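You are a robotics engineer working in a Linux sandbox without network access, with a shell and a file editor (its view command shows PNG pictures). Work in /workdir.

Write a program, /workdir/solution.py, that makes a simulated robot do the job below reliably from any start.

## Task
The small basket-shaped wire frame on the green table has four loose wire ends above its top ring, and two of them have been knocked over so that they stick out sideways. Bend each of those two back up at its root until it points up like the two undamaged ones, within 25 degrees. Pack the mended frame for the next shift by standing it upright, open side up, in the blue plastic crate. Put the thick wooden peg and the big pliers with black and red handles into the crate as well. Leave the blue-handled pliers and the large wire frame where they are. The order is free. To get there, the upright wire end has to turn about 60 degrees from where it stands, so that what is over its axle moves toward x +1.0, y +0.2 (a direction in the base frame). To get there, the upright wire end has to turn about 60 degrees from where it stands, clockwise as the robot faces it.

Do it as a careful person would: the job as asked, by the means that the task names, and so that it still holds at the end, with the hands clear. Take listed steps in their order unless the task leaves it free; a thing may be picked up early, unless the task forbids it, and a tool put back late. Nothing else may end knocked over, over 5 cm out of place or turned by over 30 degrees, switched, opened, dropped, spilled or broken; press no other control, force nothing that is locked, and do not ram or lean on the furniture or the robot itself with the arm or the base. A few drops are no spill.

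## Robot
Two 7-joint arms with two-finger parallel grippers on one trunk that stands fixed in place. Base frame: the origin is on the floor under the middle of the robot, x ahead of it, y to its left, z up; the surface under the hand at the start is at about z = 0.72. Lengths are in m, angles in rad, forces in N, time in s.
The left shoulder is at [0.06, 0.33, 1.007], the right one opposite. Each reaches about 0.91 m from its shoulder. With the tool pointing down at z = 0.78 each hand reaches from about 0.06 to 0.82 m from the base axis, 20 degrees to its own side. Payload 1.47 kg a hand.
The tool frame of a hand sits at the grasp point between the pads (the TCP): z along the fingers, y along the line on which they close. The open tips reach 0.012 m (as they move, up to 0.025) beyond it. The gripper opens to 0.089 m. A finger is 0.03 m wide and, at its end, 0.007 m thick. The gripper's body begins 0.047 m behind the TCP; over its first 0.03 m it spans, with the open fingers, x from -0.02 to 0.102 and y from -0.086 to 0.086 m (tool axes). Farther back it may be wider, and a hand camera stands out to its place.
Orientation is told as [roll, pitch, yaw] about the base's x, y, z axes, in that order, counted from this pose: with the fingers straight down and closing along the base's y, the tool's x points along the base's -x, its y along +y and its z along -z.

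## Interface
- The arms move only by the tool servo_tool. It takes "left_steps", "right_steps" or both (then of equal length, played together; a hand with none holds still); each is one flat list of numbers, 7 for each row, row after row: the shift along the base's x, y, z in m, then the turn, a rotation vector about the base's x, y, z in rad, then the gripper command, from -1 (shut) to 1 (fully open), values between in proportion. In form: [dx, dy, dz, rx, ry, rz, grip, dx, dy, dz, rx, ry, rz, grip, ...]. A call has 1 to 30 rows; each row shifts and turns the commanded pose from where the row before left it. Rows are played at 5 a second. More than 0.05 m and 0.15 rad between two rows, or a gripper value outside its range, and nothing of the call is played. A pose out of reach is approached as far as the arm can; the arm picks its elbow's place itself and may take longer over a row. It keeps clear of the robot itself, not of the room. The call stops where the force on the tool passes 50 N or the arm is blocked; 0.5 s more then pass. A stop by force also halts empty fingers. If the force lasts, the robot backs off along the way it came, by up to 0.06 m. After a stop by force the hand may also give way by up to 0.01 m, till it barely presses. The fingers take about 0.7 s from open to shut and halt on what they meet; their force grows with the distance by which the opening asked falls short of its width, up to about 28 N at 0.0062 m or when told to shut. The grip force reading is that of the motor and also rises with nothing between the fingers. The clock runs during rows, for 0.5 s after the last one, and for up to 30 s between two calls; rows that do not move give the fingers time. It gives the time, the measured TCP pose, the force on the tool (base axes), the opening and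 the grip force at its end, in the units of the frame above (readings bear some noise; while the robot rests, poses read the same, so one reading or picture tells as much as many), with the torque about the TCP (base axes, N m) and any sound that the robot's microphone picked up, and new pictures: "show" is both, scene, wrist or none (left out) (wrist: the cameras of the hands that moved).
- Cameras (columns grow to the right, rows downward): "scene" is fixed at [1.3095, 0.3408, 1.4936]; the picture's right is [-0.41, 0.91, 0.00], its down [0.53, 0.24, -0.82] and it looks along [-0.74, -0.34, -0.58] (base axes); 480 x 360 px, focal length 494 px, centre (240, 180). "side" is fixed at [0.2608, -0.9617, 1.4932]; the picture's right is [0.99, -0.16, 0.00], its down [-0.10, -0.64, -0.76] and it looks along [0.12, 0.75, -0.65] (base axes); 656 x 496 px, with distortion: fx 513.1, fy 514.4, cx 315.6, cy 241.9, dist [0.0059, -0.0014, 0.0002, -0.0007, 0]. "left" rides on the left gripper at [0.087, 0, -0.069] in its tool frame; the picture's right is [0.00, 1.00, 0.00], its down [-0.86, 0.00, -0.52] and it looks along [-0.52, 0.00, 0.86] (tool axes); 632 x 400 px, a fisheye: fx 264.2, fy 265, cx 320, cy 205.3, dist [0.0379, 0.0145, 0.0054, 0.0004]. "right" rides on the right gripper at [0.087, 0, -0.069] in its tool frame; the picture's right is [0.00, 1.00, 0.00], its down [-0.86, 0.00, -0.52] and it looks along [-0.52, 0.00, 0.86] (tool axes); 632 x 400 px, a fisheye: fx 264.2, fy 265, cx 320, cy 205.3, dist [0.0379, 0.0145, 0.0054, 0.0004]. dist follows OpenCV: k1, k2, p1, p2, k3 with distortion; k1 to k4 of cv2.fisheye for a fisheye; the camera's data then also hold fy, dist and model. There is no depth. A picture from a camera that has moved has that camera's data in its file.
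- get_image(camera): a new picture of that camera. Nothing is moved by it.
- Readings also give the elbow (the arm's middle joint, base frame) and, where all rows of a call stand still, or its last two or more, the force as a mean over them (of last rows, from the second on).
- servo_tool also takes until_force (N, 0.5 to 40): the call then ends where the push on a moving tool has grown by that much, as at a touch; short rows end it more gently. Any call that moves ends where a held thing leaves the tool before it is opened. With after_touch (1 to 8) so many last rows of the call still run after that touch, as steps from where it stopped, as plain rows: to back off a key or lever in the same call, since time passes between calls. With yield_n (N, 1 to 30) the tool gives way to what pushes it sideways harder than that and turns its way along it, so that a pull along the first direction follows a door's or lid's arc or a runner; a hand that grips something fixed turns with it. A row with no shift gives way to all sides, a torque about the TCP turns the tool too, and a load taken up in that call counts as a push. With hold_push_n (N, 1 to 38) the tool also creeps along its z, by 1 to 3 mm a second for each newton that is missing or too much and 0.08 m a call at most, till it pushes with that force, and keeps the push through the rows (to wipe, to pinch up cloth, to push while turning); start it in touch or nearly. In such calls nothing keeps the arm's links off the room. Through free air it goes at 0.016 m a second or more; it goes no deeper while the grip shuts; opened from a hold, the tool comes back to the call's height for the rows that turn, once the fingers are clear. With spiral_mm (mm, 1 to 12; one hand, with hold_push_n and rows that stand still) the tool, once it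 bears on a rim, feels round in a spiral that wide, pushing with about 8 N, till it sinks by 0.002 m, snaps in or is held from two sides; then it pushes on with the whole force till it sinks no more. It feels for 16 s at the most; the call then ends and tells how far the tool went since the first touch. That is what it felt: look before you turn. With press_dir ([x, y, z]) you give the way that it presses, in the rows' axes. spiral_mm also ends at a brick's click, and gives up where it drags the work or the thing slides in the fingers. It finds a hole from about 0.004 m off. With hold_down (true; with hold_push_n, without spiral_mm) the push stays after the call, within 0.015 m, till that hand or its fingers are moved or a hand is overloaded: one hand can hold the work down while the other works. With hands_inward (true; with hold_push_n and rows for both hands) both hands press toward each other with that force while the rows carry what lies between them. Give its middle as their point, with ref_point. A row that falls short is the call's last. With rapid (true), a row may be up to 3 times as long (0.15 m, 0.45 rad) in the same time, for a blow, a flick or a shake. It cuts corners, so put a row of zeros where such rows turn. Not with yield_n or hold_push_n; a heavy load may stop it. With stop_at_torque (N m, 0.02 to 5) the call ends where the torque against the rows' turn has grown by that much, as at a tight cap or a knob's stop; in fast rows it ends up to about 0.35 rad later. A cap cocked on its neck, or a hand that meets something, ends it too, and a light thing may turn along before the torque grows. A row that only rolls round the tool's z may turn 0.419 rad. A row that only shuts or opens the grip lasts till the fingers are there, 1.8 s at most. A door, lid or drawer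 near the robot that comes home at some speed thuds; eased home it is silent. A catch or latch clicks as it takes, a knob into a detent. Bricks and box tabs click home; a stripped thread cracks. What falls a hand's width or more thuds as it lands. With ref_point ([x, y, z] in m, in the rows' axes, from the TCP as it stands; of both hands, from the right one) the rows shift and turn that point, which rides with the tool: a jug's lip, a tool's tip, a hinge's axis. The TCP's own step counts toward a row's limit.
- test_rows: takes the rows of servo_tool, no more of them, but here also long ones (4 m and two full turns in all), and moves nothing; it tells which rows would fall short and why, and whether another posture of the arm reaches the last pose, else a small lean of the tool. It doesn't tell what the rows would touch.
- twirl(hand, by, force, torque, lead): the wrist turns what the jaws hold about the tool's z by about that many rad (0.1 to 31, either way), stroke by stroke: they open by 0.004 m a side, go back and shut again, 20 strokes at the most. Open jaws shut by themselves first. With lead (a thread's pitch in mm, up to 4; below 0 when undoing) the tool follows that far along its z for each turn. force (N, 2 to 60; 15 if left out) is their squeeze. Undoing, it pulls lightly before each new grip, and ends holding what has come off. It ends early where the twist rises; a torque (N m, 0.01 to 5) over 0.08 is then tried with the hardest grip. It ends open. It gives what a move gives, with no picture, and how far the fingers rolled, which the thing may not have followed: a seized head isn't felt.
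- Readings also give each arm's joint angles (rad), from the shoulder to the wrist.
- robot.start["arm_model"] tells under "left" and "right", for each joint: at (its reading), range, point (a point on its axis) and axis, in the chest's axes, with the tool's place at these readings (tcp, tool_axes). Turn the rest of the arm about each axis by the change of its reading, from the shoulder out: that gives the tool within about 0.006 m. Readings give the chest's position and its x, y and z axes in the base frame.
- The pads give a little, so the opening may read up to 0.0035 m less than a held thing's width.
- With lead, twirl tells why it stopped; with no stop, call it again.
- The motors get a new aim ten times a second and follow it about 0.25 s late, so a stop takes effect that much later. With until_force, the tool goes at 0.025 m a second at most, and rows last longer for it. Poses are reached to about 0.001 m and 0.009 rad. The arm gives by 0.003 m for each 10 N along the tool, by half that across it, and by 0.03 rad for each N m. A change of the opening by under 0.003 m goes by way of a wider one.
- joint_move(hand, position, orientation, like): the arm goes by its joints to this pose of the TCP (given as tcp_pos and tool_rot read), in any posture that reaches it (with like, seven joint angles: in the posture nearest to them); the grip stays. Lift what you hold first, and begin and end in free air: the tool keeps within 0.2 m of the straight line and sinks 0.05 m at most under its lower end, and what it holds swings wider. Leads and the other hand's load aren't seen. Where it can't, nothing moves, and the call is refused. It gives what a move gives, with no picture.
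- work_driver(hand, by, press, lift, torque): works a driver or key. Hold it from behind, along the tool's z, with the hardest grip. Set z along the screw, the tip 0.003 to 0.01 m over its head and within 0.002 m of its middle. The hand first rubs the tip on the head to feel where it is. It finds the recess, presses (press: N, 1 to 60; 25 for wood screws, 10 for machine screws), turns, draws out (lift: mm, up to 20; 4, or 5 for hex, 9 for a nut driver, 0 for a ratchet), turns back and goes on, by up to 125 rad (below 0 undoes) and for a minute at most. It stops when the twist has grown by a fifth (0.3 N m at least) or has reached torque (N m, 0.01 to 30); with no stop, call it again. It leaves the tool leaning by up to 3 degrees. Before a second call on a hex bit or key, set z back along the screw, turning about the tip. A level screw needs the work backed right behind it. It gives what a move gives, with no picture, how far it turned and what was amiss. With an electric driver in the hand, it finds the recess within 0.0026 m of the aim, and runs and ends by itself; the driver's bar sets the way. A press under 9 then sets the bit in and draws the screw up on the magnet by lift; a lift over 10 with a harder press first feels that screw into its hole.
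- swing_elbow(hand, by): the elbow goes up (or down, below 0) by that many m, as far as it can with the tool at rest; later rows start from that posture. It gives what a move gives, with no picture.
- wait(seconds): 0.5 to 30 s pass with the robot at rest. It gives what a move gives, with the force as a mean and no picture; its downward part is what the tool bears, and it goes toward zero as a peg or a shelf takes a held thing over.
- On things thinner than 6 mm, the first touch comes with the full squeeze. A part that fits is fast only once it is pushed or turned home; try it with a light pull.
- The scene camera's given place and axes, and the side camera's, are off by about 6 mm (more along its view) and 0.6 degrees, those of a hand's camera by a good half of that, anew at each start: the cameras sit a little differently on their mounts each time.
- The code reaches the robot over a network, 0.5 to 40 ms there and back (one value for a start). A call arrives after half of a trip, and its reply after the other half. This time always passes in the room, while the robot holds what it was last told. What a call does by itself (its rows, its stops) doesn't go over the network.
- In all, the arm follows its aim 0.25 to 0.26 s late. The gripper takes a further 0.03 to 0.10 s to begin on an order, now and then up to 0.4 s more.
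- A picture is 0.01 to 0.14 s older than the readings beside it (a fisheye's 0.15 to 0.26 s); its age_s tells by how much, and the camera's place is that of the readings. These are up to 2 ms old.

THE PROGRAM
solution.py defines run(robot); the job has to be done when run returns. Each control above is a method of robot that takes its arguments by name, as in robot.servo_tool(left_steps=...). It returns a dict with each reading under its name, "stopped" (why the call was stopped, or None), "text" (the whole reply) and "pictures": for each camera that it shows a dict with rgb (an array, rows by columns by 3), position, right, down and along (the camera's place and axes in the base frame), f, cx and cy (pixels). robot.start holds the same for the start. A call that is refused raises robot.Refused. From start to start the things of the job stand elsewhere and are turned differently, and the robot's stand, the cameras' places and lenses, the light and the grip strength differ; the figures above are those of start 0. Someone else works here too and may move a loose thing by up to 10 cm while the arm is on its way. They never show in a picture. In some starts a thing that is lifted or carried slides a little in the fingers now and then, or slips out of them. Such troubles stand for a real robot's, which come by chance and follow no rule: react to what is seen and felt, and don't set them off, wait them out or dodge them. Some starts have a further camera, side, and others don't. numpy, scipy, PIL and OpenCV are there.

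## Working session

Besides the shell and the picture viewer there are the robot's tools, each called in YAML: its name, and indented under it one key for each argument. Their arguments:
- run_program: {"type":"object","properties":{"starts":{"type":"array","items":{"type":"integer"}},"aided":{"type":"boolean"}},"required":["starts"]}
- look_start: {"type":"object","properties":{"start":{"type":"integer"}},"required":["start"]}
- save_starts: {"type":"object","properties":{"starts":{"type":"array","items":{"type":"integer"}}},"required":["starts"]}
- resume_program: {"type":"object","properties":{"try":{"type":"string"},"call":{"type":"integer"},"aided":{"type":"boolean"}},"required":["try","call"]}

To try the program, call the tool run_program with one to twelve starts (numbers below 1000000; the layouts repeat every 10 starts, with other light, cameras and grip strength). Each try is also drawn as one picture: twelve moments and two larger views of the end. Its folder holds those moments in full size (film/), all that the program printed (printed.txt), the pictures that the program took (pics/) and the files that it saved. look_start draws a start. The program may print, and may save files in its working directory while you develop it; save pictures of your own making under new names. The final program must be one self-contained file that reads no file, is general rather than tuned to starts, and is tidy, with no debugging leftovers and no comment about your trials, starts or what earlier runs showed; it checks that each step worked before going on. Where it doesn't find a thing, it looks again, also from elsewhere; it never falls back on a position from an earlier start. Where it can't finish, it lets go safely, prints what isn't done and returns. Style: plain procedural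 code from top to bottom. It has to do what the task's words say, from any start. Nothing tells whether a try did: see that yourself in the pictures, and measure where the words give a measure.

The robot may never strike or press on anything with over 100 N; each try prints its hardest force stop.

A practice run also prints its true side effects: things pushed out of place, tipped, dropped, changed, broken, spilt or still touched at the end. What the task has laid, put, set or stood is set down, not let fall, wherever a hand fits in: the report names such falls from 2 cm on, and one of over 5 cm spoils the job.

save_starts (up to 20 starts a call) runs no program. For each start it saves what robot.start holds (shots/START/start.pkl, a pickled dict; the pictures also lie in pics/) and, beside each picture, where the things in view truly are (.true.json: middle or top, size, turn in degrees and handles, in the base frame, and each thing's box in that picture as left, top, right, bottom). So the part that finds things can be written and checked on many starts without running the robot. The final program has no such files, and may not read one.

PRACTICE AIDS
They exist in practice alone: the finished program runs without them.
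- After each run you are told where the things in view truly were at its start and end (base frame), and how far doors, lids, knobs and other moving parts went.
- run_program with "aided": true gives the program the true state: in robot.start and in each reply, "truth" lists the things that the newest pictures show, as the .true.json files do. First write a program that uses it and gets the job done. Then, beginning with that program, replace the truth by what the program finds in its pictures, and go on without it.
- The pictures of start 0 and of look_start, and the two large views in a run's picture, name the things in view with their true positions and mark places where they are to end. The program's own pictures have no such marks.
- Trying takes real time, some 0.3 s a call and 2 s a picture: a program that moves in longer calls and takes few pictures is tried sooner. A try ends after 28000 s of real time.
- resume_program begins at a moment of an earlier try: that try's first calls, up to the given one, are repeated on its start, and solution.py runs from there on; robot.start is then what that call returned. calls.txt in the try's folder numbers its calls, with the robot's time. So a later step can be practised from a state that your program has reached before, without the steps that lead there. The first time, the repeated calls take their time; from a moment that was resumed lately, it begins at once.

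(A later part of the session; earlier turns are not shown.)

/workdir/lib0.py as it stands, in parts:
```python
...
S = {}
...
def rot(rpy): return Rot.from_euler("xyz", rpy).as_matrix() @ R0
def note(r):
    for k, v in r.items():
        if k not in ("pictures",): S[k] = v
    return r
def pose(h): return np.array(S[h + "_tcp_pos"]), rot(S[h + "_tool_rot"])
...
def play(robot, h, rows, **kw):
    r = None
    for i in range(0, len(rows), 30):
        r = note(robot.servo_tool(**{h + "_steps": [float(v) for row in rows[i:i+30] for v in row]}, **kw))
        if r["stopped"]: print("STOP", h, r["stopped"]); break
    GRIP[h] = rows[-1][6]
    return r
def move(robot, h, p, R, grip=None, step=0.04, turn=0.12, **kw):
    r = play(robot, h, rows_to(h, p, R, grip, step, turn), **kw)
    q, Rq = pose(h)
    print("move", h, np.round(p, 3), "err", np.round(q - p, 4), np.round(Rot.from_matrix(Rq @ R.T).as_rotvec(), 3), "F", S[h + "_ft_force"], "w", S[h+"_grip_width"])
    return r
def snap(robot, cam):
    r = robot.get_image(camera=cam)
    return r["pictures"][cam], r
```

run_program:
  starts: [2]
  aided: true

```text
start 2: the program ran to its end; ended at 19 s after 17 calls; force stops 0; side effects: none; picture: runs/002_start2/film.png
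truly, at the start (base frame, m): small started wire frame middle [0.59, 0.0, 0.77], turned 180.0 degrees; crate top [0.631, 0.309, 0.733], turned 180.0 degrees; thick wooden mandrel middle [0.625, -0.155, 0.78], turned -143.0 degrees; combination pliers middle [0.364, -0.282, 0.728], turned -82.0 degrees; raised wire end tip middle [0.564, -0.443, 0.987], turned to -0.0 degrees (shut 0.0, open 178.0); raised wire end middle middle [0.545, -0.458, 0.977], turned to 0.0 degrees (shut 0.0, open 178.0); pliers handle middle [0.388, -0.264, 0.728], turned to 1.0 degrees (shut 0.0, open 32.0); small blue pliers middle [0.369, 0.05, 0.727], turned -85.0 degrees; pliers handle middle [0.393, 0.062, 0.726], turned to 6.0 degrees (shut 0.0, open 32.0); short cut length of wire middle [0.354, 0.36, 0.721]; middle cut length of wire middle [0.389, 0.38, 0.721]; long cut length of wire middle [0.32, 0.395, 0.721]
truly, at the end (base frame, m): upright wire end middle [0.499, -0.022, 0.823], turned to -60.0 degrees (shut 0.0, open 178.0); upright wire end middle [0.568, 0.092, 0.824], turned to -60.0 degrees (shut 0.0, open 178.0); small started wire frame middle [0.59, 0.0, 0.77], turned 180.0 degrees; crate top [0.631, 0.309, 0.733], turned 180.0 degrees; thick wooden mandrel middle [0.625, -0.155, 0.78], turned -143.0 degrees; combination pliers middle [0.364, -0.282, 0.728], turned -82.0 degrees; upright wire end tip middle [0.611, -0.088, 0.879], turned to -0.0 degrees (shut 0.0, open 178.0); upright wire end middle middle [0.675, 0.02, 0.852], turned to 0.0 degrees (shut 0.0, open 178.0); upright wire end middle middle [0.61, -0.085, 0.851], turned to -0.0 degrees (shut 0.0, open 178.0); upright wire end middle middle [0.481, -0.026, 0.833], turned to -0.0 degrees (shut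 0.0, open 178.0); upright wire end middle middle [0.563, 0.113, 0.836], turned to 0.0 degrees (shut 0.0, open 178.0); upright wire end tip middle [0.457, -0.032, 0.845], turned to -0.0 degrees (shut 0.0, open 178.0); upright wire end tip middle [0.556, 0.141, 0.85], turned to -0.0 degrees (shut 0.0, open 178.0); long piece of binding wire middle [0.742, 0.104, 0.721]; pliers handle middle [0.393, 0.062, 0.726], turned to 6.0 degrees (shut 0.0, open 32.0); small blue pliers middle [0.369, 0.05, 0.727], turned -85.0 degrees
truly, parts that move: raised wire end tip turns from 0 (shut) to 178 (open) degrees: -0 at the start, -0 to -0 on the way, -0 at the end; raised wire end middle turns from 0 (shut) to 178 (open) degrees: 0 at the start, 0 to 0 on the way, 0 at the end; pliers handle turns from 0 (shut) to 32 (open) degrees: 1 at the start, 1 to 1 on the way, 1 at the end; pliers handle turns from 0 (shut) to 32 (open) degrees: 6 at the start, 6 to 6 on the way, 6 at the end; upright wire end turns from 0 (shut) to 178 (open) degrees: -60 at the start, -60 to -60 on the way, -60 at the end; upright wire end tip turns from 0 (shut) to 178 (open) degrees: -0 at the start, -0 to -0 on the way, -0 at the end; upright wire end tip turns from 0 (shut) to 178 (open) degrees: -0 at the start, -0 to -0 on the way, -0 at the end; upright wire end middle turns from 0 (shut) to 178 (open) degrees: 0 at the start, 0 to 0 on the way, 0 at the end
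ht wire end middle', 'centre': [0.563, 0.113, 0.836], 'moves': 'turns', 'axis': [0.11, -0.44, 0.89], 'pivot': [0.566, 0.099, 0.828], 'now': 0.0, 'shut_open': [0.0, 178.0]}, {'name': 'long piece of binding wire', 'centre': [0.742, 0.104, 0.721], 'corners': [[0.742, -0.191, 0.721], [0.742, -0.191, 0.721], [0.749, 0.399, 0.721], [0.749, 0.399, 0.721]], 'top_z': 0.721}]
move right [0.59 0.   0.93] err [-0.0001  0.      0.0008] [ 0.002  0.001 -0.004] F [-0.6, -0.1, 0.3] w 0.0892
[{'name': 'upright wire end', 'centre': [0.499, -0.022, 0.823], 'moves': 'turns', 'axis': [-0.23, 0.97, 0.0], 'pivot': [0.506, -0.02, 0.82], 'now': -60.0, 'shut_open': [0.0, 178.0]}, {'name': 'upright wire end', 'centre': [0.568, 0.092, 0.824], 'moves': 'turns', 'axis': [0.97, 0.23, 0.0], 'pivot': [0.57, 0.084, 0.82], 'now': -60.0, 'shut_open': [0.0, 178.0]}, {'name': 'small started wire frame', 'centre': [0.59, 0.0, 0.77], 'size': [0.174, 0.173, 0.102], 'yaw': 180.0, 'tilt': 0, 'foot_top_z': [0.72, 0.821]}, {'name': 'upright wire end tip', 'centre': [0.611, -0.088, 0.879], 'moves': 'turns', 'axis': [-0.97, -0.23, 0.0], 'pivot': [0.611, -0.086, 0.865], 'now': -0.0, 'shut_open': [0.0, 178.0]}, {'name': 'upright wire end middle', 'centre': [0.675, 0.02, 0.852], 'moves': 'turns', 'axis': [-0.97, -0.23, 0.05], 'pivot': [0.674, 0.02, 0.837], 'now': 0.0, 'shut_open': [0.0, 178.0]}, {'name': 'upright wire end middle', 'centre': [0.61, -0.085, 0.851], 'moves': 'turns', 'axis': [-0.23, 0.97, 0.05], 'pivot': [0.61, -0.085, 0.836], 'now': -0.0, 'shut_open': [0.0, 178.0]}, {'name': 'upright wire end middle', 'centre': [0.481, -0.026, 0.833], 'moves': 'turns', 'axis': [0.44, 0.11, 0.89], 'pivot': [0.493, -0.024, 0.827], 'now': -0.0, 'shut_open': [0.0, 178.0]}, {'name': 'upright wire end middle', 'centre': [0.563,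 0.113, 0.836], 'moves': 'turns', 'axis': [0.11, -0.44, 0.89], 'pivot': [0.566, 0.099, 0.828], 'now': 0.0, 'shut_open': [0.0, 178.0]}, {'name': 'upright wire end tip', 'centre': [0.457, -0.032, 0.845], 'moves': 'turns', 'axis': [-0.23, 0.97, 0.0], 'pivot': [0.469, -0.029, 0.84], 'now': -0.0, 'shut_open': [0.0, 178.0]}, {'name': 'upright wire end tip', 'centre': [0.556, 0.141, 0.85], 'moves': 'turns', 'axis': [0.97, 0.23, 0.0], 'pivot': [0.559, 0.127, 0.843], 'now': -0.0, 'shut_open': [0.0, 178.0]}, {'name': 'long piece of binding wire', 'centre': [0.742, 0.104, 0.721], 'corners': [[0.742, -0.191, 0.721], [0.742, -0.191, 0.721], [0.749, 0.399, 0.721], [0.749, 0.399, 0.721]], 'top_z': 0.721}]
```

```bash
cd /workdir; ls -R runs/002_start2 | head -60; cut -c1-600 runs/002_start2/printed.txt | head -50; cat runs/002_start2/calls.txt
```

```text
runs/002_start2:
calls.txt
film
film.png
pics
pics.pkl
printed.txt
solution.py

runs/002_start2/film:
00_0s.png
01_0s.png
02_6s.png
03_6s.png
04_6s.png
05_11s.png
06_11s.png
07_19s.png
08_19s.png
09_19s.png
10_19s.png
11_19s.png

runs/002_start2/pics:
000_left.json
000_left.png
000_right.json
000_right.png
000_scene.json
000_scene.png
000_side.json
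000_side.png
003_right.json
003_right.png
006_right.json
006_right.png
008_right.json
008_right.png
010_right.json
010_right.png
013_right.json
013_right.png
015_right.json
015_right.png
017_right.json
017_right.png
020_right.json
020_right.png
move left [0.36 0.35 1.15] err [-0.0011  0.002  -0.0016] [-0.003  0.    -0.002] F [-0.4, -0.6, -0.1] w 0.0887
move right [0.59 0.   0.98] err [0.0005 0.0014 0.0014] [0. 0. 0.] F [0.2, -0.4, 0.7] w 0.0892
taken
dict_keys(['stopped', 'text', 'taken', 'truth', 'pictures'])
[{'name': 'upright wire end', 'centre': [0.499, -0.022, 0.823], 'moves': 'turns', 'axis': [-0.23, 0.97, 0.0], 'pivot': [0.506, -0.02, 0.82], 'now': -60.0, 'shut_open': [0.0, 178.0]}, {'name': 'small started wire frame', 'centre': [0.59, 0.0, 0.77], 'size': [0.174, 0.173, 0.102], 'yaw': 180.0, 'tilt': 0, 'foot_top_z': [0.72, 0.821]}, {'name': 'upright wire end tip', 'centre': [0.677, 0.021, 0.882], 'moves': 'turns', 'axis': [0.23, -0.97, 0.0], 'pivot': [0.676, 0.02, 0.867], 'now': -0.0, 'shut_open': [0.0, 178.0]}, {'name': 'upright wire end tip', 'centre': [0.611, -0.088, 0.879], 'moves': 'turn
move right [0.62 0.   0.93] err [ 0.0002 -0.0015 -0.0003] [0. 0. 0.] F [0.8, -0.1, -0.7] w 0.0892
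[{'name': 'upright wire end', 'centre': [0.499, -0.022, 0.823], 'moves': 'turns', 'axis': [-0.23, 0.97, 0.0], 'pivot': [0.506, -0.02, 0.82], 'now': -60.0, 'shut_open': [0.0, 178.0]}, {'name': 'upright wire end', 'centre': [0.568, 0.092, 0.824], 'moves': 'turns', 'axis': [0.97, 0.23, 0.0], 'pivot': [0.57, 0.084, 0.82], 'now': -60.0, 'shut_open': [0.0, 178.0]}, {'name': 'small started wire frame', 'centre': [0.59, 0.0, 0.77], 'size': [0.174, 0.173, 0.102], 'yaw': 180.0, 'tilt': 0, 'foot_top_z': [0.72, 0.821]}, {'name': 'upright wire end tip', 'centre': [0.677, 0.021, 0.882], 'moves': 'turns', 'a
move right [0.62 0.   0.95] err [ 0.0002 -0.0017 -0.0128] [ 0.002 -0.282 -0.003] F [0.1, -0.4, -1.8] w 0.0892
[{'name': 'upright wire end', 'centre': [0.499, -0.022, 0.823], 'moves': 'turns', 'axis': [-0.23, 0.97, 0.0], 'pivot': [0.506, -0.02, 0.82], 'now': -60.0, 'shut_open': [0.0, 178.0]}, {'name': 'upright wire end', 'centre': [0.568, 0.092, 0.824], 'moves': 'turns', 'axis': [0.97, 0.23, 0.0], 'pivot': [0.57, 0.084, 0.82], 'now': -60.0, 'shut_open': [0.0, 178.0]}, {'name': 'small started wire frame', 'centre': [0.59, 0.0, 0.77], 'size': [0.174, 0.173, 0.102], 'yaw': 180.0, 'tilt': 0, 'foot_top_z': [0.72, 0.821]}, {'name': 'upright wire end tip', 'centre': [0.677, 0.021, 0.882], 'moves': 'turns', 'a
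move right [0.51 0.   0.92] err [ 0.0014 -0.0003  0.0012] [0. 0. 0.] F [0.1, 0.3, -1.1] w 0.0892
[{'name': 'upright wire end', 'centre': [0.568, 0.092, 0.824], 'moves': 'turns', 'axis': [0.97, 0.23, 0.0], 'pivot': [0.57, 0.084, 0.82], 'now': -60.0, 'shut_open': [0.0, 178.0]}, {'name': 'small started wire frame', 'centre': [0.59, 0.0, 0.77], 'size': [0.174, 0.173, 0.102], 'yaw': 180.0, 'tilt': 0, 'foot_top_z': [0.72, 0.821]}, {'name': 'upright wire end middle', 'centre': [0.481, -0.026, 0.833], 'moves': 'turns', 'axis': [0.44, 0.11, 0.89], 'pivot': [0.493, -0.024, 0.827], 'now': -0.0, 'shut_open': [0.0, 178.0]}, {'name': 'upright wire end tip', 'centre': [0.457, -0.032, 0.845], 'moves': 't
move right [0.49 0.   0.9 ] err [-0.0017  0.0007 -0.0018] [ 0.002  0.004 -0.004] F [-0.2, -1.1, 0.0] w 0.0892
[{'name': 'small started wire frame', 'centre': [0.59, 0.0, 0.77], 'size': [0.174, 0.173, 0.102], 'yaw': 180.0, 'tilt': 0, 'foot_top_z': [0.72, 0.821]}, {'name': 'upright wire end tip', 'centre': [0.457, -0.032, 0.845], 'moves': 'turns', 'axis': [-0.23, 0.97, 0.0], 'pivot': [0.469, -0.029, 0.84], 'now': -0.0, 'shut_open': [0.0, 178.0]}, {'name': 'upright wire end middle', 'centre': [0.481, -0.026, 0.833], 'moves': 'turns', 'axis': [0.44, 0.11, 0.89], 'pivot': [0.493, -0.024, 0.827], 'now': -0.0, 'shut_open': [0.0, 178.0]}, {'name': 'upright wire end middle', 'centre': [0.563, 0.113, 0.836], 'm
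move right [ 0.59 -0.05  0.92] err [-0.0099  0.0046 -0.0015] [ 0.032 -0.045 -0.1  ] F [0.1, -0.4, 0.2] w 0.0892
[{'name': 'upright wire end', 'centre': [0.499, -0.022, 0.823], 'moves': 'turns', 'axis': [-0.23, 0.97, 0.0], 'pivot': [0.506, -0.02, 0.82], 'now': -60.0, 'shut_open': [0.0, 178.0]}, {'name': 'small started wire frame', 'centre': [0.59, 0.0, 0.77], 'size': [0.174, 0.173, 0.102], 'yaw': 180.0, 'tilt': 0, 'foot_top_z': [0.72, 0.821]}, {'name': 'upright wire end tip', 'centre': [0.611, -0.088, 0.879], 'moves': 'turns', 'axis': [-0.97, -0.23, 0.0], 'pivot': [0.611, -0.086, 0.865], 'now': -0.0, 'shut_open': [0.0, 178.0]}, {'name': 'upright wire end middle', 'centre': [0.61, -0.085, 0.851], 'moves':
move right [ 0.59 -0.1   0.9 ] err [-0.0097  0.0554  0.0185] [-0.348  0.083 -0.303] F [0.8, 0.1, 0.4] w 0.0892
[{'name': 'upright wire end', 'centre': [0.499, -0.022, 0.823], 'moves': 'turns', 'axis': [-0.23, 0.97, 0.0], 'pivot': [0.506, -0.02, 0.82], 'now': -60.0, 'shut_open': [0.0, 178.0]}, {'name': 'small started wire frame', 'centre': [0.59, 0.0, 0.77], 'size': [0.174, 0.173, 0.102], 'yaw': 180.0, 'tilt': 0, 'foot_top_z': [0.72, 0.821]}, {'name': 'upright wire end tip', 'centre': [0.611, -0.088, 0.879], 'moves': 'turns', 'axis': [-0.97, -0.23, 0.0], 'pivot': [0.611, -0.086, 0.865], 'now': -0.0, 'shut_open': [0.0, 178.0]}, {'name': 'upright wire end middle', 'centre': [0.61, -0.085, 0.851], 'moves':
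move right [0.59 0.   0.93] err [-0.0001  0.      0.0008] [ 0.002  0.001 -0.004] F [-0.6, -0.1, 0.3] w 0.0892
[{'name': 'upright wire end', 'centre': [0.499, -0.022, 0.823], 'moves': 'turns', 'axis': [-0.23, 0.97, 0.0], 'pivot': [0.506, -0.02, 0.82], 'now': -60.0, 'shut_open': [0.0, 178.0]}, {'name': 'upright wire end', 'centre': [0.568, 0.092, 0.824], 'moves': 'turns', 'axis': [0.97, 0.23, 0.0], 'pivot': [0.57, 0.084, 0.82], 'now': -60.0, 'shut_open': [0.0, 178.0]}, {'name': 'small started wire frame', 'centre': [0.59, 0.0, 0.77], 'size': [0.174, 0.173, 0.102], 'yaw': 180.0, 'tilt': 0, 'foot_top_z': [0.72, 0.821]}, {'name': 'upright wire end tip', 'centre': [0.611, -0.088, 0.879], 'moves': 'turns', '
1 1.4 s servo_tool
2 4.3 s servo_tool
3 4.3 s get_image
4 6.0 s servo_tool
5 6.0 s get_image
6 7.3 s servo_tool
7 7.3 s get_image
8 9.5 s servo_tool
9 9.5 s get_image
10 11.1 s servo_tool
11 11.1 s get_image
12 14.2 s servo_tool
13 14.2 s get_image
14 15.0 s servo_tool
15 15.0 s get_image
16 18.7 s servo_tool
17 18.8 s get_image
```

View /workdir/runs/002_start2/film.png

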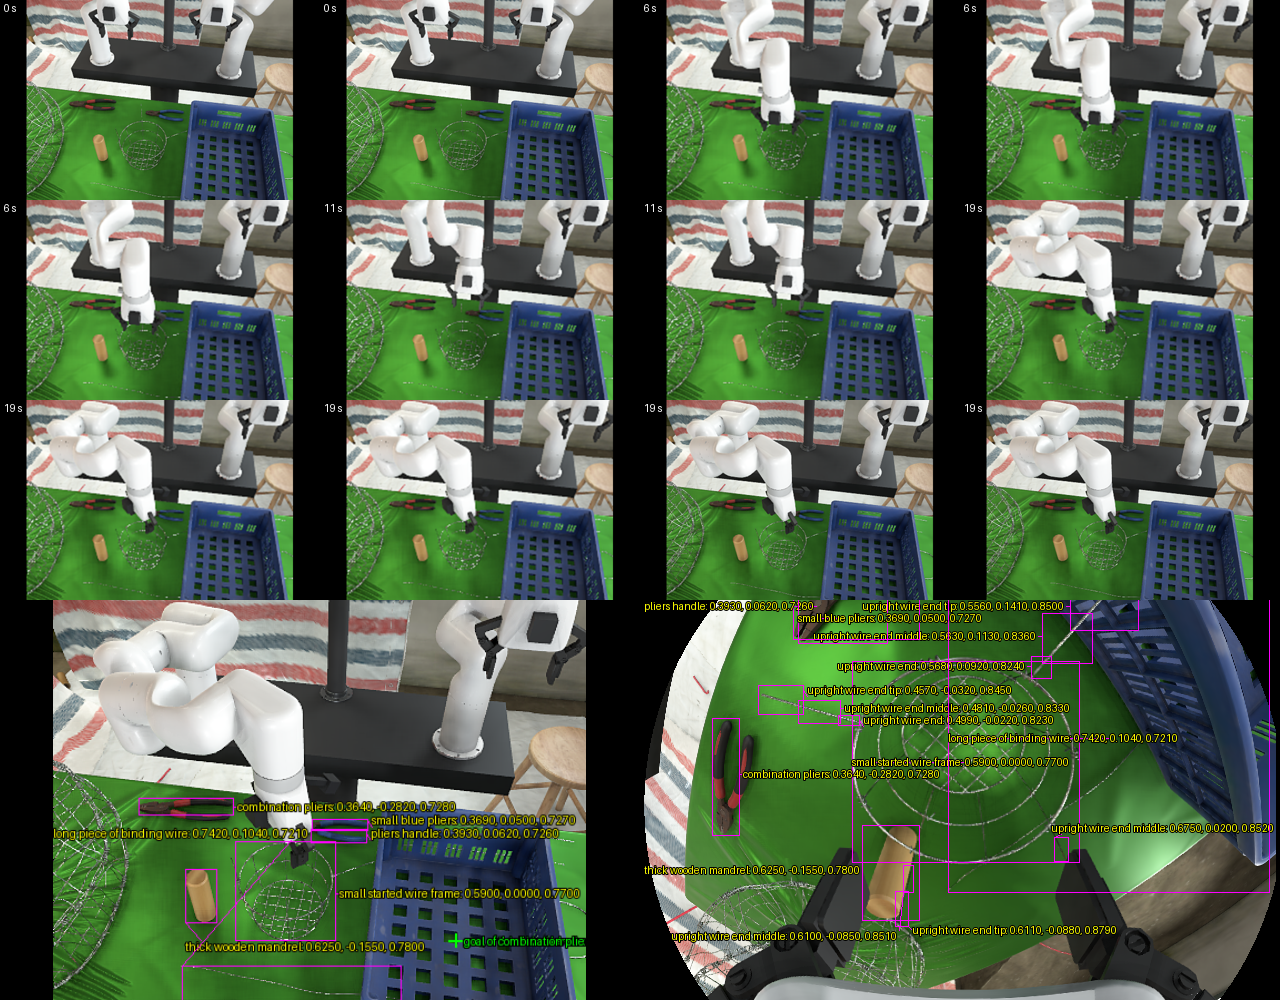

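```bash
cd /workdir; python3 -c "
import cv2,numpy as np,glob
fs=sorted(glob.glob('runs/002_start2/pics/*_right.png'))[1:]
ims=[cv2.resize(cv2.imread(f),None,fx=1.5,fy=1.5,interpolation=cv2.INTER_CUBIC) for f in fs]
cv2.imwrite('v/a.png',np.vstack([np.hstack(ims[i*2:i*2+2]) for i in range(2)]))
cv2.imwrite('v/b.png',np.vstack([np.hstack(ims[i*2:i*2+2]) for i in range(2,4)]))
"
```

```text
(no output)
```

View /workdir/v/a.png

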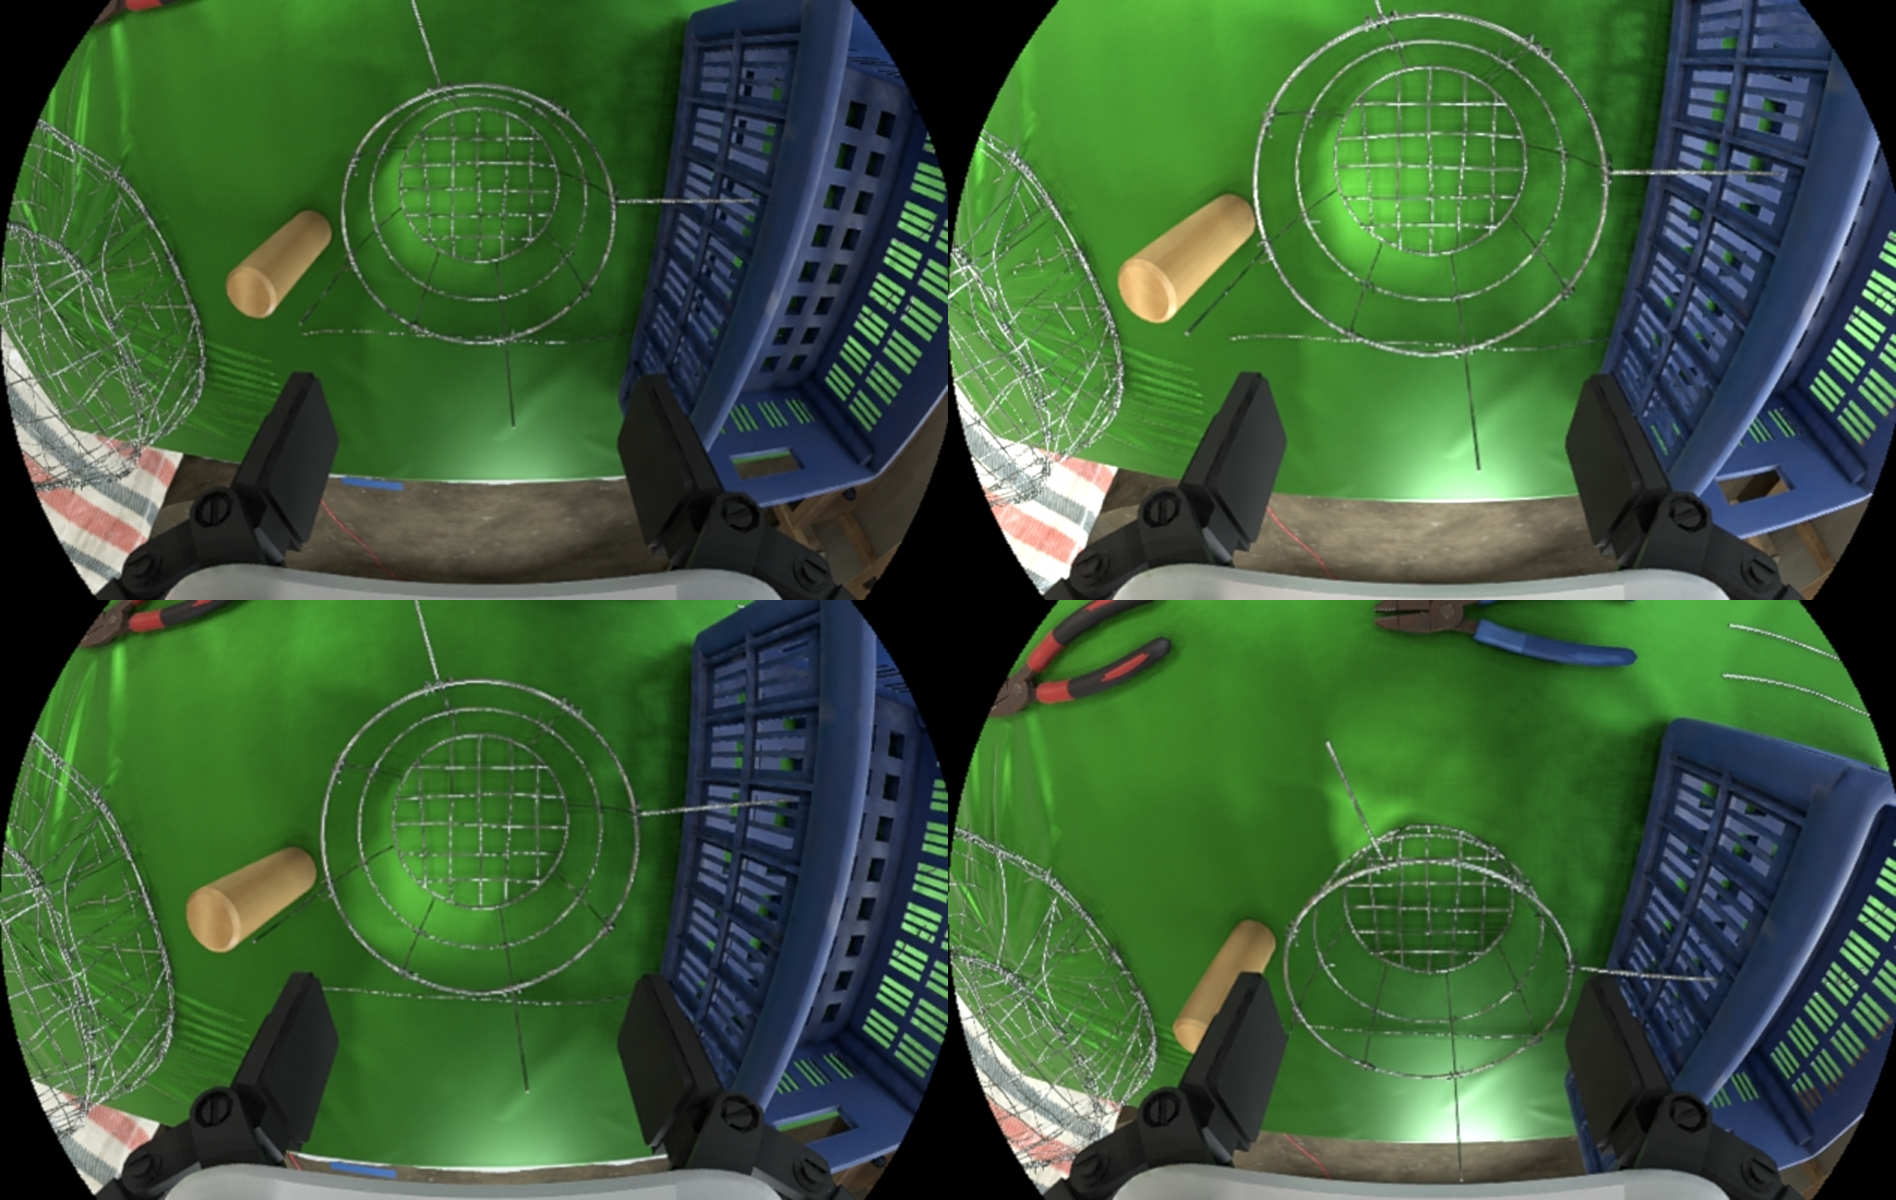

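View /workdir/v/b.png

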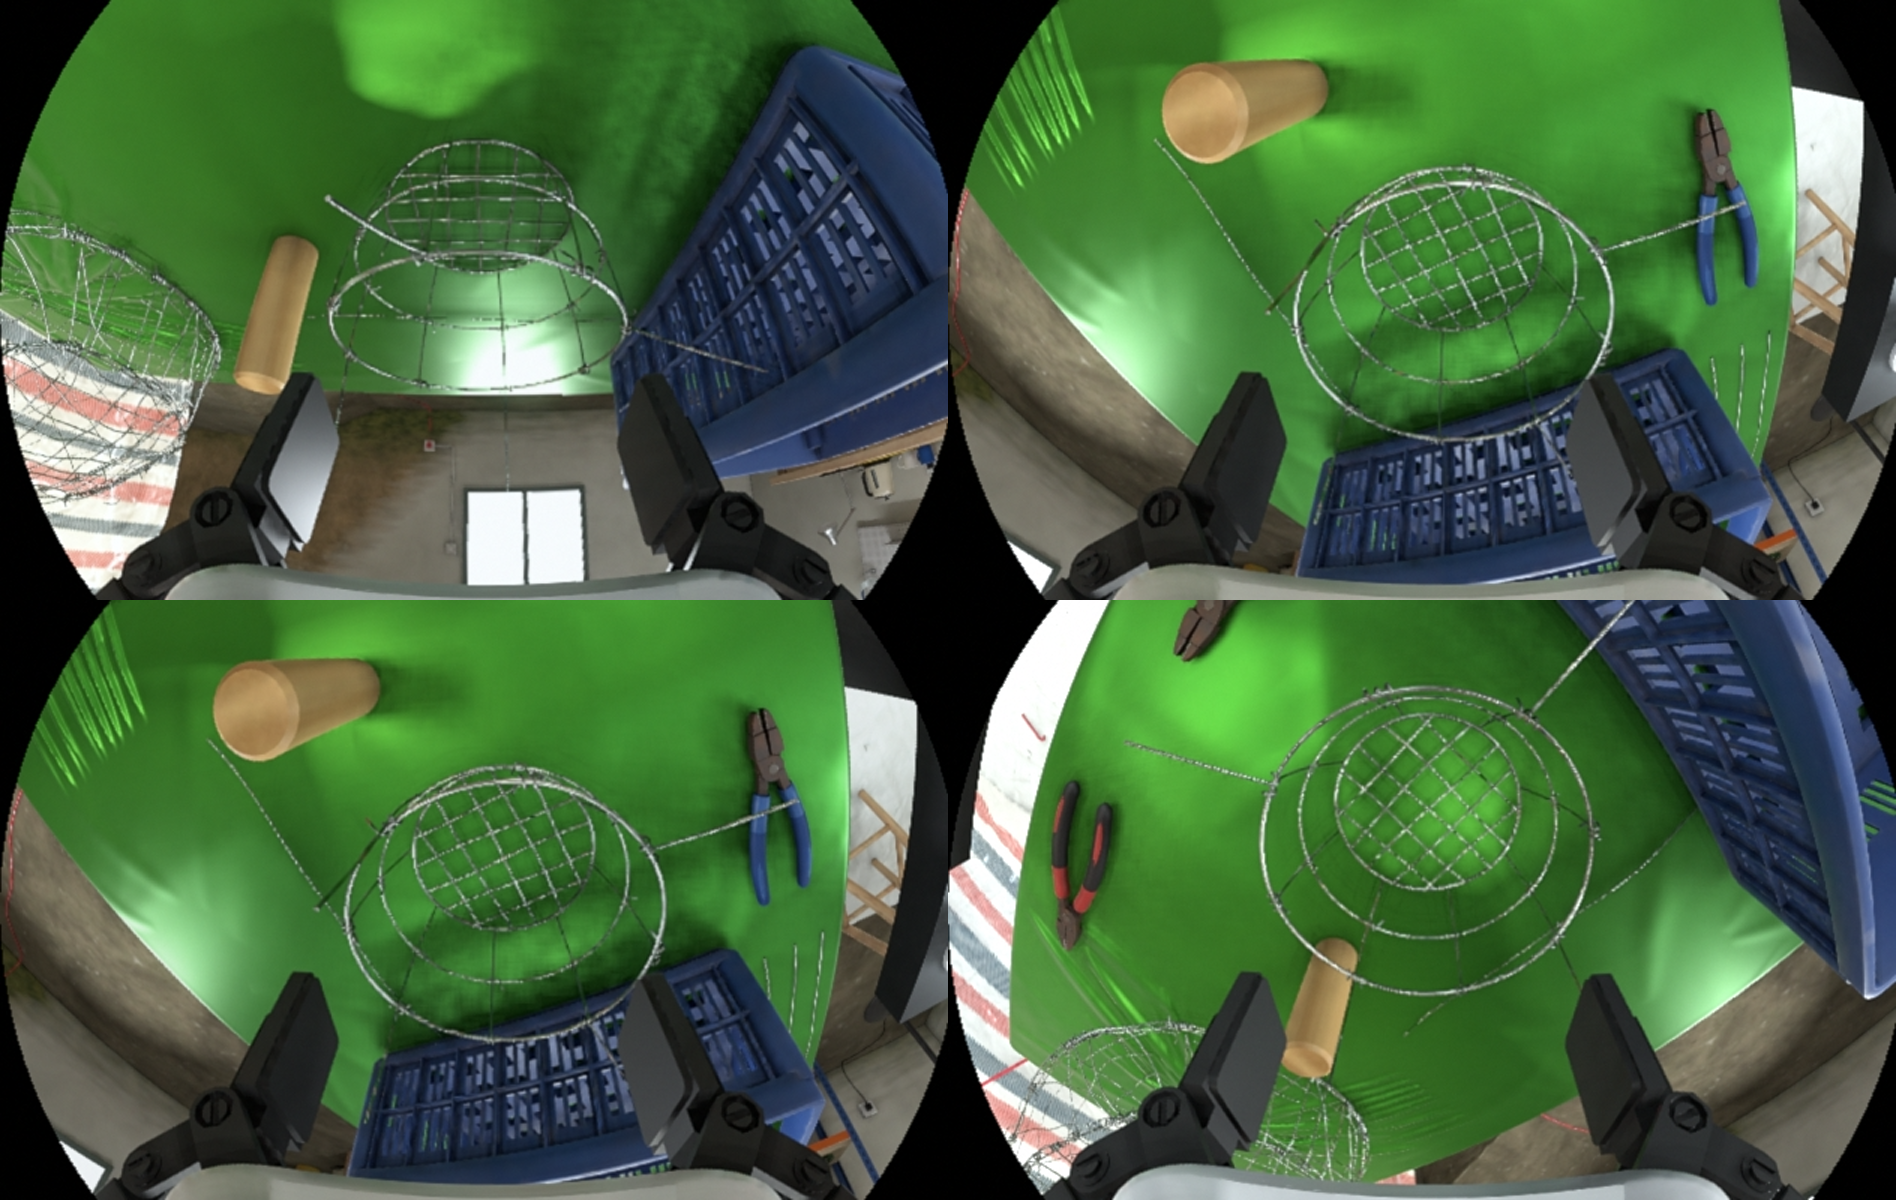

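```bash
cd /workdir; cat lib0.py > solution.py; cat >> solution.py <<'E'
def ends(r):
    return [(t["name"][13:], t["centre"], t["now"]) for t in r["truth"] if t["name"].startswith("upright")] + [(t["centre"], t["yaw"], t["tilt"]) for t in r["truth"] if t["name"].startswith("small started")]
def run(robot):
    note(robot.start)
    h = "left"
    r = robot.test_rows(left_steps=[0.3,0,-0.2,0,0,0,1, 0.3,0,0,0,0,0,1, -0.3,0,0,0,0,-1.5,1, 0,-0.5,0,0,0,0,1])
    print({k: v for k, v in r.items() if k not in ("truth", "pictures")})
    move(robot, "right", [0.33, -0.35, 1.12], rot([0,0,-0.5]))
    root = np.array([0.506, -0.02, 0.82]); ax = np.array([-0.232, 0.973, 0]); out = np.array([-0.973, -0.232, 0]); Z = np.array([0,0,1.0])
    d = out*np.sin(np.radians(63.5)) + Z*np.cos(np.radians(63.5))
    g = root + 0.031*d
    Rv = rot([0,0,np.radians(13.4)])
    def turn(a): return Rot.from_rotvec(ax*np.radians(a)).as_matrix()
    Ra = turn(-30) @ Rv
    move(robot, h, g + [-0.03,0,0.12], Ra, grip=-0.2)
    r = move(robot, h, g - 0.05*Ra[:,2], Ra, show="wrist")
    print(r["text"]); print(r.keys())
    r = move(robot, h, g, Ra, step=0.02, show="both"); print(ends(r))
    r = play(robot, h, [[0]*6+[-1]]*3, show="wrist"); print(r["text"]); print(ends(r))
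    for a in range(10, 71, 10):
        r = move(robot, h, root + turn(a) @ (g-root), turn(a) @ Ra, turn=0.06, show="wrist"); print(S["left_moment"], ends(r))
    r = play(robot, h, [[0]*6+[-0.2]]*3, show="both"); print(ends(r))
    p, R = pose(h)
    r = move(robot, h, p+[0,0,0.1], R, show="wrist"); print(ends(r))
    snap(robot, "side"); snap(robot, "right")
E
```

```text
(no output)
```

run_program:
  starts: [2]
  aided: true

```text
start 2: the program ran to its end; ended at 19 s after 17 calls; force stops 0; side effects: none; picture: runs/003_start2/film.png
truly, at the start (base frame, m): small started wire frame middle [0.59, 0.0, 0.77], turned 180.0 degrees; crate top [0.631, 0.309, 0.733], turned 180.0 degrees; thick wooden mandrel middle [0.625, -0.155, 0.78], turned -143.0 degrees; combination pliers middle [0.364, -0.282, 0.728], turned -82.0 degrees; raised wire end tip middle [0.564, -0.443, 0.987], turned to -0.0 degrees (shut 0.0, open 178.0); raised wire end middle middle [0.545, -0.458, 0.977], turned to 0.0 degrees (shut 0.0, open 178.0); pliers handle middle [0.388, -0.264, 0.728], turned to 1.0 degrees (shut 0.0, open 32.0); small blue pliers middle [0.369, 0.05, 0.727], turned -85.0 degrees; pliers handle middle [0.393, 0.062, 0.726], turned to 6.0 degrees (shut 0.0, open 32.0); short cut length of wire middle [0.354, 0.36, 0.721]; middle cut length of wire middle [0.389, 0.38, 0.721]; long cut length of wire middle [0.32, 0.395, 0.721]
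truly, at the end (base frame, m): small started wire frame middle [0.599, 0.001, 0.77], turned 179.0 degrees; crate top [0.631, 0.309, 0.733], turned 180.0 degrees; thick wooden mandrel middle [0.625, -0.155, 0.78], turned -143.0 degrees; combination pliers middle [0.364, -0.282, 0.728], turned -82.0 degrees; upright wire end middle middle [0.573, 0.114, 0.836], turned to -0.0 degrees (shut 0.0, open 178.0); upright wire end tip middle [0.567, 0.142, 0.85], turned to -0.0 degrees (shut 0.0, open 178.0); pliers handle middle [0.393, 0.062, 0.726], turned to 6.0 degrees (shut 0.0, open 32.0); small blue pliers middle [0.369, 0.05, 0.727], turned -85.0 degrees; raised wire end middle middle [0.545, -0.458, 0.977], turned to 0.0 degrees (shut 0.0, open 178.0); raised wire end tip middle [0.564, -0.443, 0.987], turned to -0.0 degrees (shut 0.0, open 178.0); straight wire end tip middle [0.543, -0.348, 0.869], turned to -0.0 degrees (shut 0.0, open 178.0); long piece of binding wire middle [0.742, 0.104, 0.721]; pliers handle middle [0.388, -0.264, 0.728], turned to 1.0 degrees (shut 0.0, open 32.0); plastic crate middle [0.631, 0.308, 0.806], turned 180.0 degrees
truly, parts that move: raised wire end tip turns from 0 (shut) to 178 (open) degrees: -0 at the start, -0 to -0 on the way, -0 at the end; raised wire end middle turns from 0 (shut) to 178 (open) degrees: 0 at the start, 0 to 0 on the way, 0 at the end; pliers handle turns from 0 (shut) to 32 (open) degrees: 1 at the start, 1 to 1 on the way, 1 at the end; pliers handle turns from 0 (shut) to 32 (open) degrees: 6 at the start, 6 to 6 on the way, 6 at the end; upright wire end middle turns from 0 (shut) to 178 (open) degrees: -0 at the start, -0 to -0 on the way, -0 at the end; upright wire end middle turns from 0 (shut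) to 178 (open) degrees: 0 at the start, 0 to 0 on the way, 0 at the end; upright wire end tip turns from 0 (shut) to 178 (open) degrees: -0 at the start, -0 to -0 on the way, -0 at the end; upright wire end middle turns from 0 (shut) to 178 (open) degrees: 0 at the start, 0 to 0 on the way, 0 at the end
 0)]
move left [ 0.482 -0.026  0.838] err [-0.0011 -0.0014 -0.0007] [ 0.004 -0.01   0.001] F [0.0, 0.5, -0.8] w 0.0019
[0.07, -0.14, 0.05] [('end', [0.57, 0.09, 0.825], -60.0), ('end middle', [0.483, -0.027, 0.838], 0.6), ('end tip', [0.46, -0.032, 0.852], 0.0), ('end', [0.611, -0.086, 0.829], -0.0), ('end middle', [0.611, -0.087, 0.852], 0.0), ('end middle', [0.565, 0.112, 0.837], -0.0), ('end tip', [0.559, 0.14, 0.851], -0.0), ('end middle', [0.677, 0.018, 0.852], -0.0), ([0.591, -0.002, 0.771], 179.0, 1)]
move left [ 0.485 -0.025  0.842] err [0.0009 0.0002 0.001 ] [-0.003  0.001 -0.004] F [-0.8, -0.4, 2.5] w 0.0019
[0.04, -0.17, 0.01] [('end', [0.574, 0.092, 0.826], -60.0), ('end tip', [0.467, -0.029, 0.859], 0.1), ('end', [0.613, -0.085, 0.83], -0.0), ('end middle', [0.57, 0.114, 0.837], -0.0), ('end tip', [0.564, 0.142, 0.851], -0.0), ([0.593, -0.001, 0.772], 179.0, 2)]
move left [ 0.489 -0.024  0.846] err [ 0.0002  0.0011 -0.0013] [-0.003  0.004  0.   ] F [1.4, -1.0, -0.4] w 0.0014
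[-0.02, 0.08, -0.04] [('end', [0.574, 0.093, 0.825], -60.0), ('end tip', [0.471, -0.027, 0.861], 0.1), ('end tip', [0.564, 0.143, 0.85], -0.0), ([0.594, 0.001, 0.771], 179.0, 1)]
move left [ 0.494 -0.023  0.848] err [ 0.0006 -0.0009  0.0007] [ 0.006 -0.004  0.003] F [-0.6, 1.0, 0.4] w 0.0014
[0.06, -0.14, 0.01] [('end tip', [0.564, 0.142, 0.851], -0.0), ([0.595, 0.0, 0.772], 180.0, 1)]
move left [ 0.499 -0.022  0.85 ] err [-0.0004  0.0002  0.0006] [-0.004 -0.001 -0.003] F [-0.4, 0.7, 0.9] w 0.0014
[0.12, -0.16, 0.04] [('end tip', [0.483, -0.025, 0.871], 0.2), ('end tip', [0.565, 0.143, 0.85], -0.0), ([0.596, 0.0, 0.772], 179.0, 1)]
move left [ 0.504 -0.02   0.851] err [ 0.     -0.0001 -0.    ] [ 0.002  0.001 -0.004] F [-1.2, -0.5, 0.3] w 0.0014
[0.01, -0.12, -0.01] [('end tip', [0.491, -0.024, 0.873], 0.2), ('end tip', [0.567, 0.142, 0.85], -0.0), ([0.598, 0.001, 0.771], 179.0, 0)]
move left [ 0.509 -0.019  0.851] err [ 0.0008 -0.0003 -0.0002] [0.002 0.004 0.003] F [-1.7, -0.1, 1.1] w 0.0014
[0.01, -0.13, 0.0] [('end tip', [0.5, -0.022, 0.874], 0.3), ('end middle', [0.573, 0.114, 0.836], -0.0), ('end tip', [0.567, 0.142, 0.85], -0.0), ([0.599, 0.001, 0.77], 179.0, 0)]
[('end tip', [0.5, -0.022, 0.874], 0.3), ('end middle', [0.573, 0.114, 0.836], -0.0), ('end tip', [0.567, 0.142, 0.85], -0.0), ([0.599, 0.001, 0.77], 179.0, 0)]
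move left [ 0.51  -0.019  0.95 ] err [-0.0004 -0.0004  0.001 ] [-0.001 -0.007  0.002] F [-0.5, 0.1, -0.5] w 0.036
[([0.599, 0.001, 0.77], 179.0, 0)]
```

```bash
cd /workdir; cut -c1-700 runs/003_start2/printed.txt | head -48; ls runs/003_start2/pics/*.png
cat > mont.py <<'E'
import sys,cv2,numpy as np,glob
def mont(fs,out,cols=3,w=632):
    ims=[]
    for f in fs:
        i=cv2.imread(f); h=int(w*400/632)
        s=min(w/i.shape[1],h/i.shape[0]); i=cv2.resize(i,None,fx=s,fy=s,interpolation=cv2.INTER_AREA if s<1 else cv2.INTER_CUBIC)
        c=np.zeros((h,w,3),np.uint8); c[:i.shape[0],:i.shape[1]]=i[:h,:w]
        cv2.putText(c,f.split('/')[-1][:-4],(4,14),0,0.5,(0,255,255),1); ims.append(c)
    while len(ims)%cols: ims.append(np.zeros_like(ims[0]))
    cv2.imwrite(out,np.vstack([np.hstack(ims[i:i+cols]) for i in range(0,len(ims),cols)]))
if __name__=='__main__':
    mont(sys.argv[3:],'v/m.png',int(sys.argv[1]),int(sys.argv[2]))
E
python3 mont.py 3 560 $(ls runs/003_start2/pics/*.png | tail -n +5)
```

```text
{'stopped': None, 'text': 'left hand would fall short: row 2, 3, 4 (row 2: the arm is stretched; short by 0.182 m and 0.0 rad; no clear posture reaches the last pose from here)', 'left hand would fall short': 'row 2, 3, 4 (row 2: the arm is stretched; short by 0.182 m and 0.0 rad; no clear posture reaches the last pose from here)'}
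move right [ 0.33 -0.35  1.12] err [-0.0014 -0.0002  0.0005] [ 0.002 -0.003 -0.001] F [1.0, -0.3, 0.2] w 0.0892
move left [ 0.449 -0.026  0.954] err [0.001  0.0013 0.0008] [-0.    -0.     0.002] F [-0.1, -0.6, 0.0] w 0.0355
move left [ 0.455 -0.032  0.877] err [ 0.0004 -0.0021  0.0018] [-0.001 -0.004  0.001] F [-0.7, -0.6, 1.1] w 0.0355
time: 5.0
left_tcp_pos: [0.4551, -0.0343, 0.8789]
left_tool_rot: [-0.002, -0.527, 0.236]
left_ft_force: [-0.7, -0.6, 1.1]
left_moment: [0.02, 0.03, 0.0]
left_grip_width: 0.0355
left_grip_force: 0.0
left_joint angles: [1.03, 0.222, -0.161, 2.133, -0.733, 0.677, -1.473]
left_elbow: [0.1236, 0.2352, 1.2833]
right_tcp_pos: [0.3284, -0.3499, 1.1206]
right_tool_rot: [0.002, -0.003, -0.499]
right_ft_force: [0.4, -0.1, -0.6]
right_moment: [-0.03, 0.0, 0.03]
right_grip_width: 0.0892
right_grip_force: 0.0
right_joint angles: [0.672, -0.794, -0.426, 2.173, -0.302, 1.705, -2.321]
right_elbow: [-0.0615, -0.4575, 1.2462]
left joints allow a turn about the tool's z of: [1.571, -5.76]
chest position: [-0.0, 0.0001, 1.007]
chest axes: [[1.0, 0.0, 0.0001], [0.0, 1.0, -0.0001], [-0.0001, 0.0001, 1.0]]
dict_keys(['stopped', 'text', 'time', 'left_tcp_pos', 'left_tool_rot', 'left_ft_force', 'left_moment', 'left_grip_width', 'left_grip_force', 'left_joint angles', 'left_elbow', 'right_tcp_pos', 'right_tool_rot', 'right_ft_force', 'right_moment', 'right_grip_width', 'right_grip_force', 'right_joint angles', 'right_elbow', "left joints allow a turn about the tool's z of", 'chest position', 'chest axes', 'truth', 'pictures'])
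move left [ 0.479 -0.026  0.834] err [-0.0014  0.0012 -0.0013] [0.    0.007 0.001] F [-0.5, -0.6, 0.8] w 0.0355
[('end', [0.568, 0.092, 0.824], -60.0), ('end middle', [0.481, -0.026, 0.833], -0.0), ('end tip', [0.457, -0.032, 0.845], -0.0), ('end middle', [0.563, 0.113, 0.836], 0.0), ('end tip', [0.556, 0.141, 0.85], -0.0), ('end tip', [0.677, 0.021, 0.882], -0.0), ([0.59, 0.0, 0.77], 180.0, 0)]
time: 7.7
left_tcp_pos: [0.4774, -0.025, 0.8322]
left_tool_rot: [0.002, -0.517, 0.234]
left_ft_force: [0.4, -0.6, 0.2]
left_mean force: [-0.14, -0.01, 0.13]
left_moment: [0.02, 0.01, 0.02]
left_grip_width: 0.0019
left_grip_force: 19.3
left_joint angles: [1.035, 0.342, -0.237, 2.122, -0.756, 0.55, -1.459]
left_elbow: [0.1476, 0.2097, 1.2656]
right_tcp_pos: [0.3285, -0.35, 1.1205]
right_tool_rot: [0.002, -0.003, -0.499]
right_ft_force: [0.0, 0.2, -0.7]
right_mean force: [-0.32, 0.18, 0.05]
right_moment: [0.04, -0.01, -0.01]
right_grip_width: 0.0892
right_grip_force: 0.0
right_joint angles: [0.672, -0.794, -0.426, 2.173, -0.302, 1.705, -2.321]
right_elbow: [-0.0615, -0.4575, 1.2462]
left joints allow a turn about the tool's z of: [1.745, -5.76]
chest position: [0.0001, 0.0, 1.007]
runs/003_start2/pics/000_left.png
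runs/003_start2/pics/000_right.png
runs/003_start2/pics/000_scene.png
runs/003_start2/pics/000_side.png
runs/003_start2/pics/004_left.png
runs/003_start2/pics/005_left.png
runs/003_start2/pics/005_scene.png
runs/003_start2/pics/006_left.png
runs/003_start2/pics/007_left.png
runs/003_start2/pics/008_left.png
runs/003_start2/pics/009_left.png
runs/003_start2/pics/011_left.png
runs/003_start2/pics/012_left.png
runs/003_start2/pics/013_left.png
runs/003_start2/pics/014_left.png
runs/003_start2/pics/015_left.png
runs/003_start2/pics/015_scene.png
runs/003_start2/pics/016_left.png
runs/003_start2/pics/017_side.png
runs/003_start2/pics/018_right.png
```

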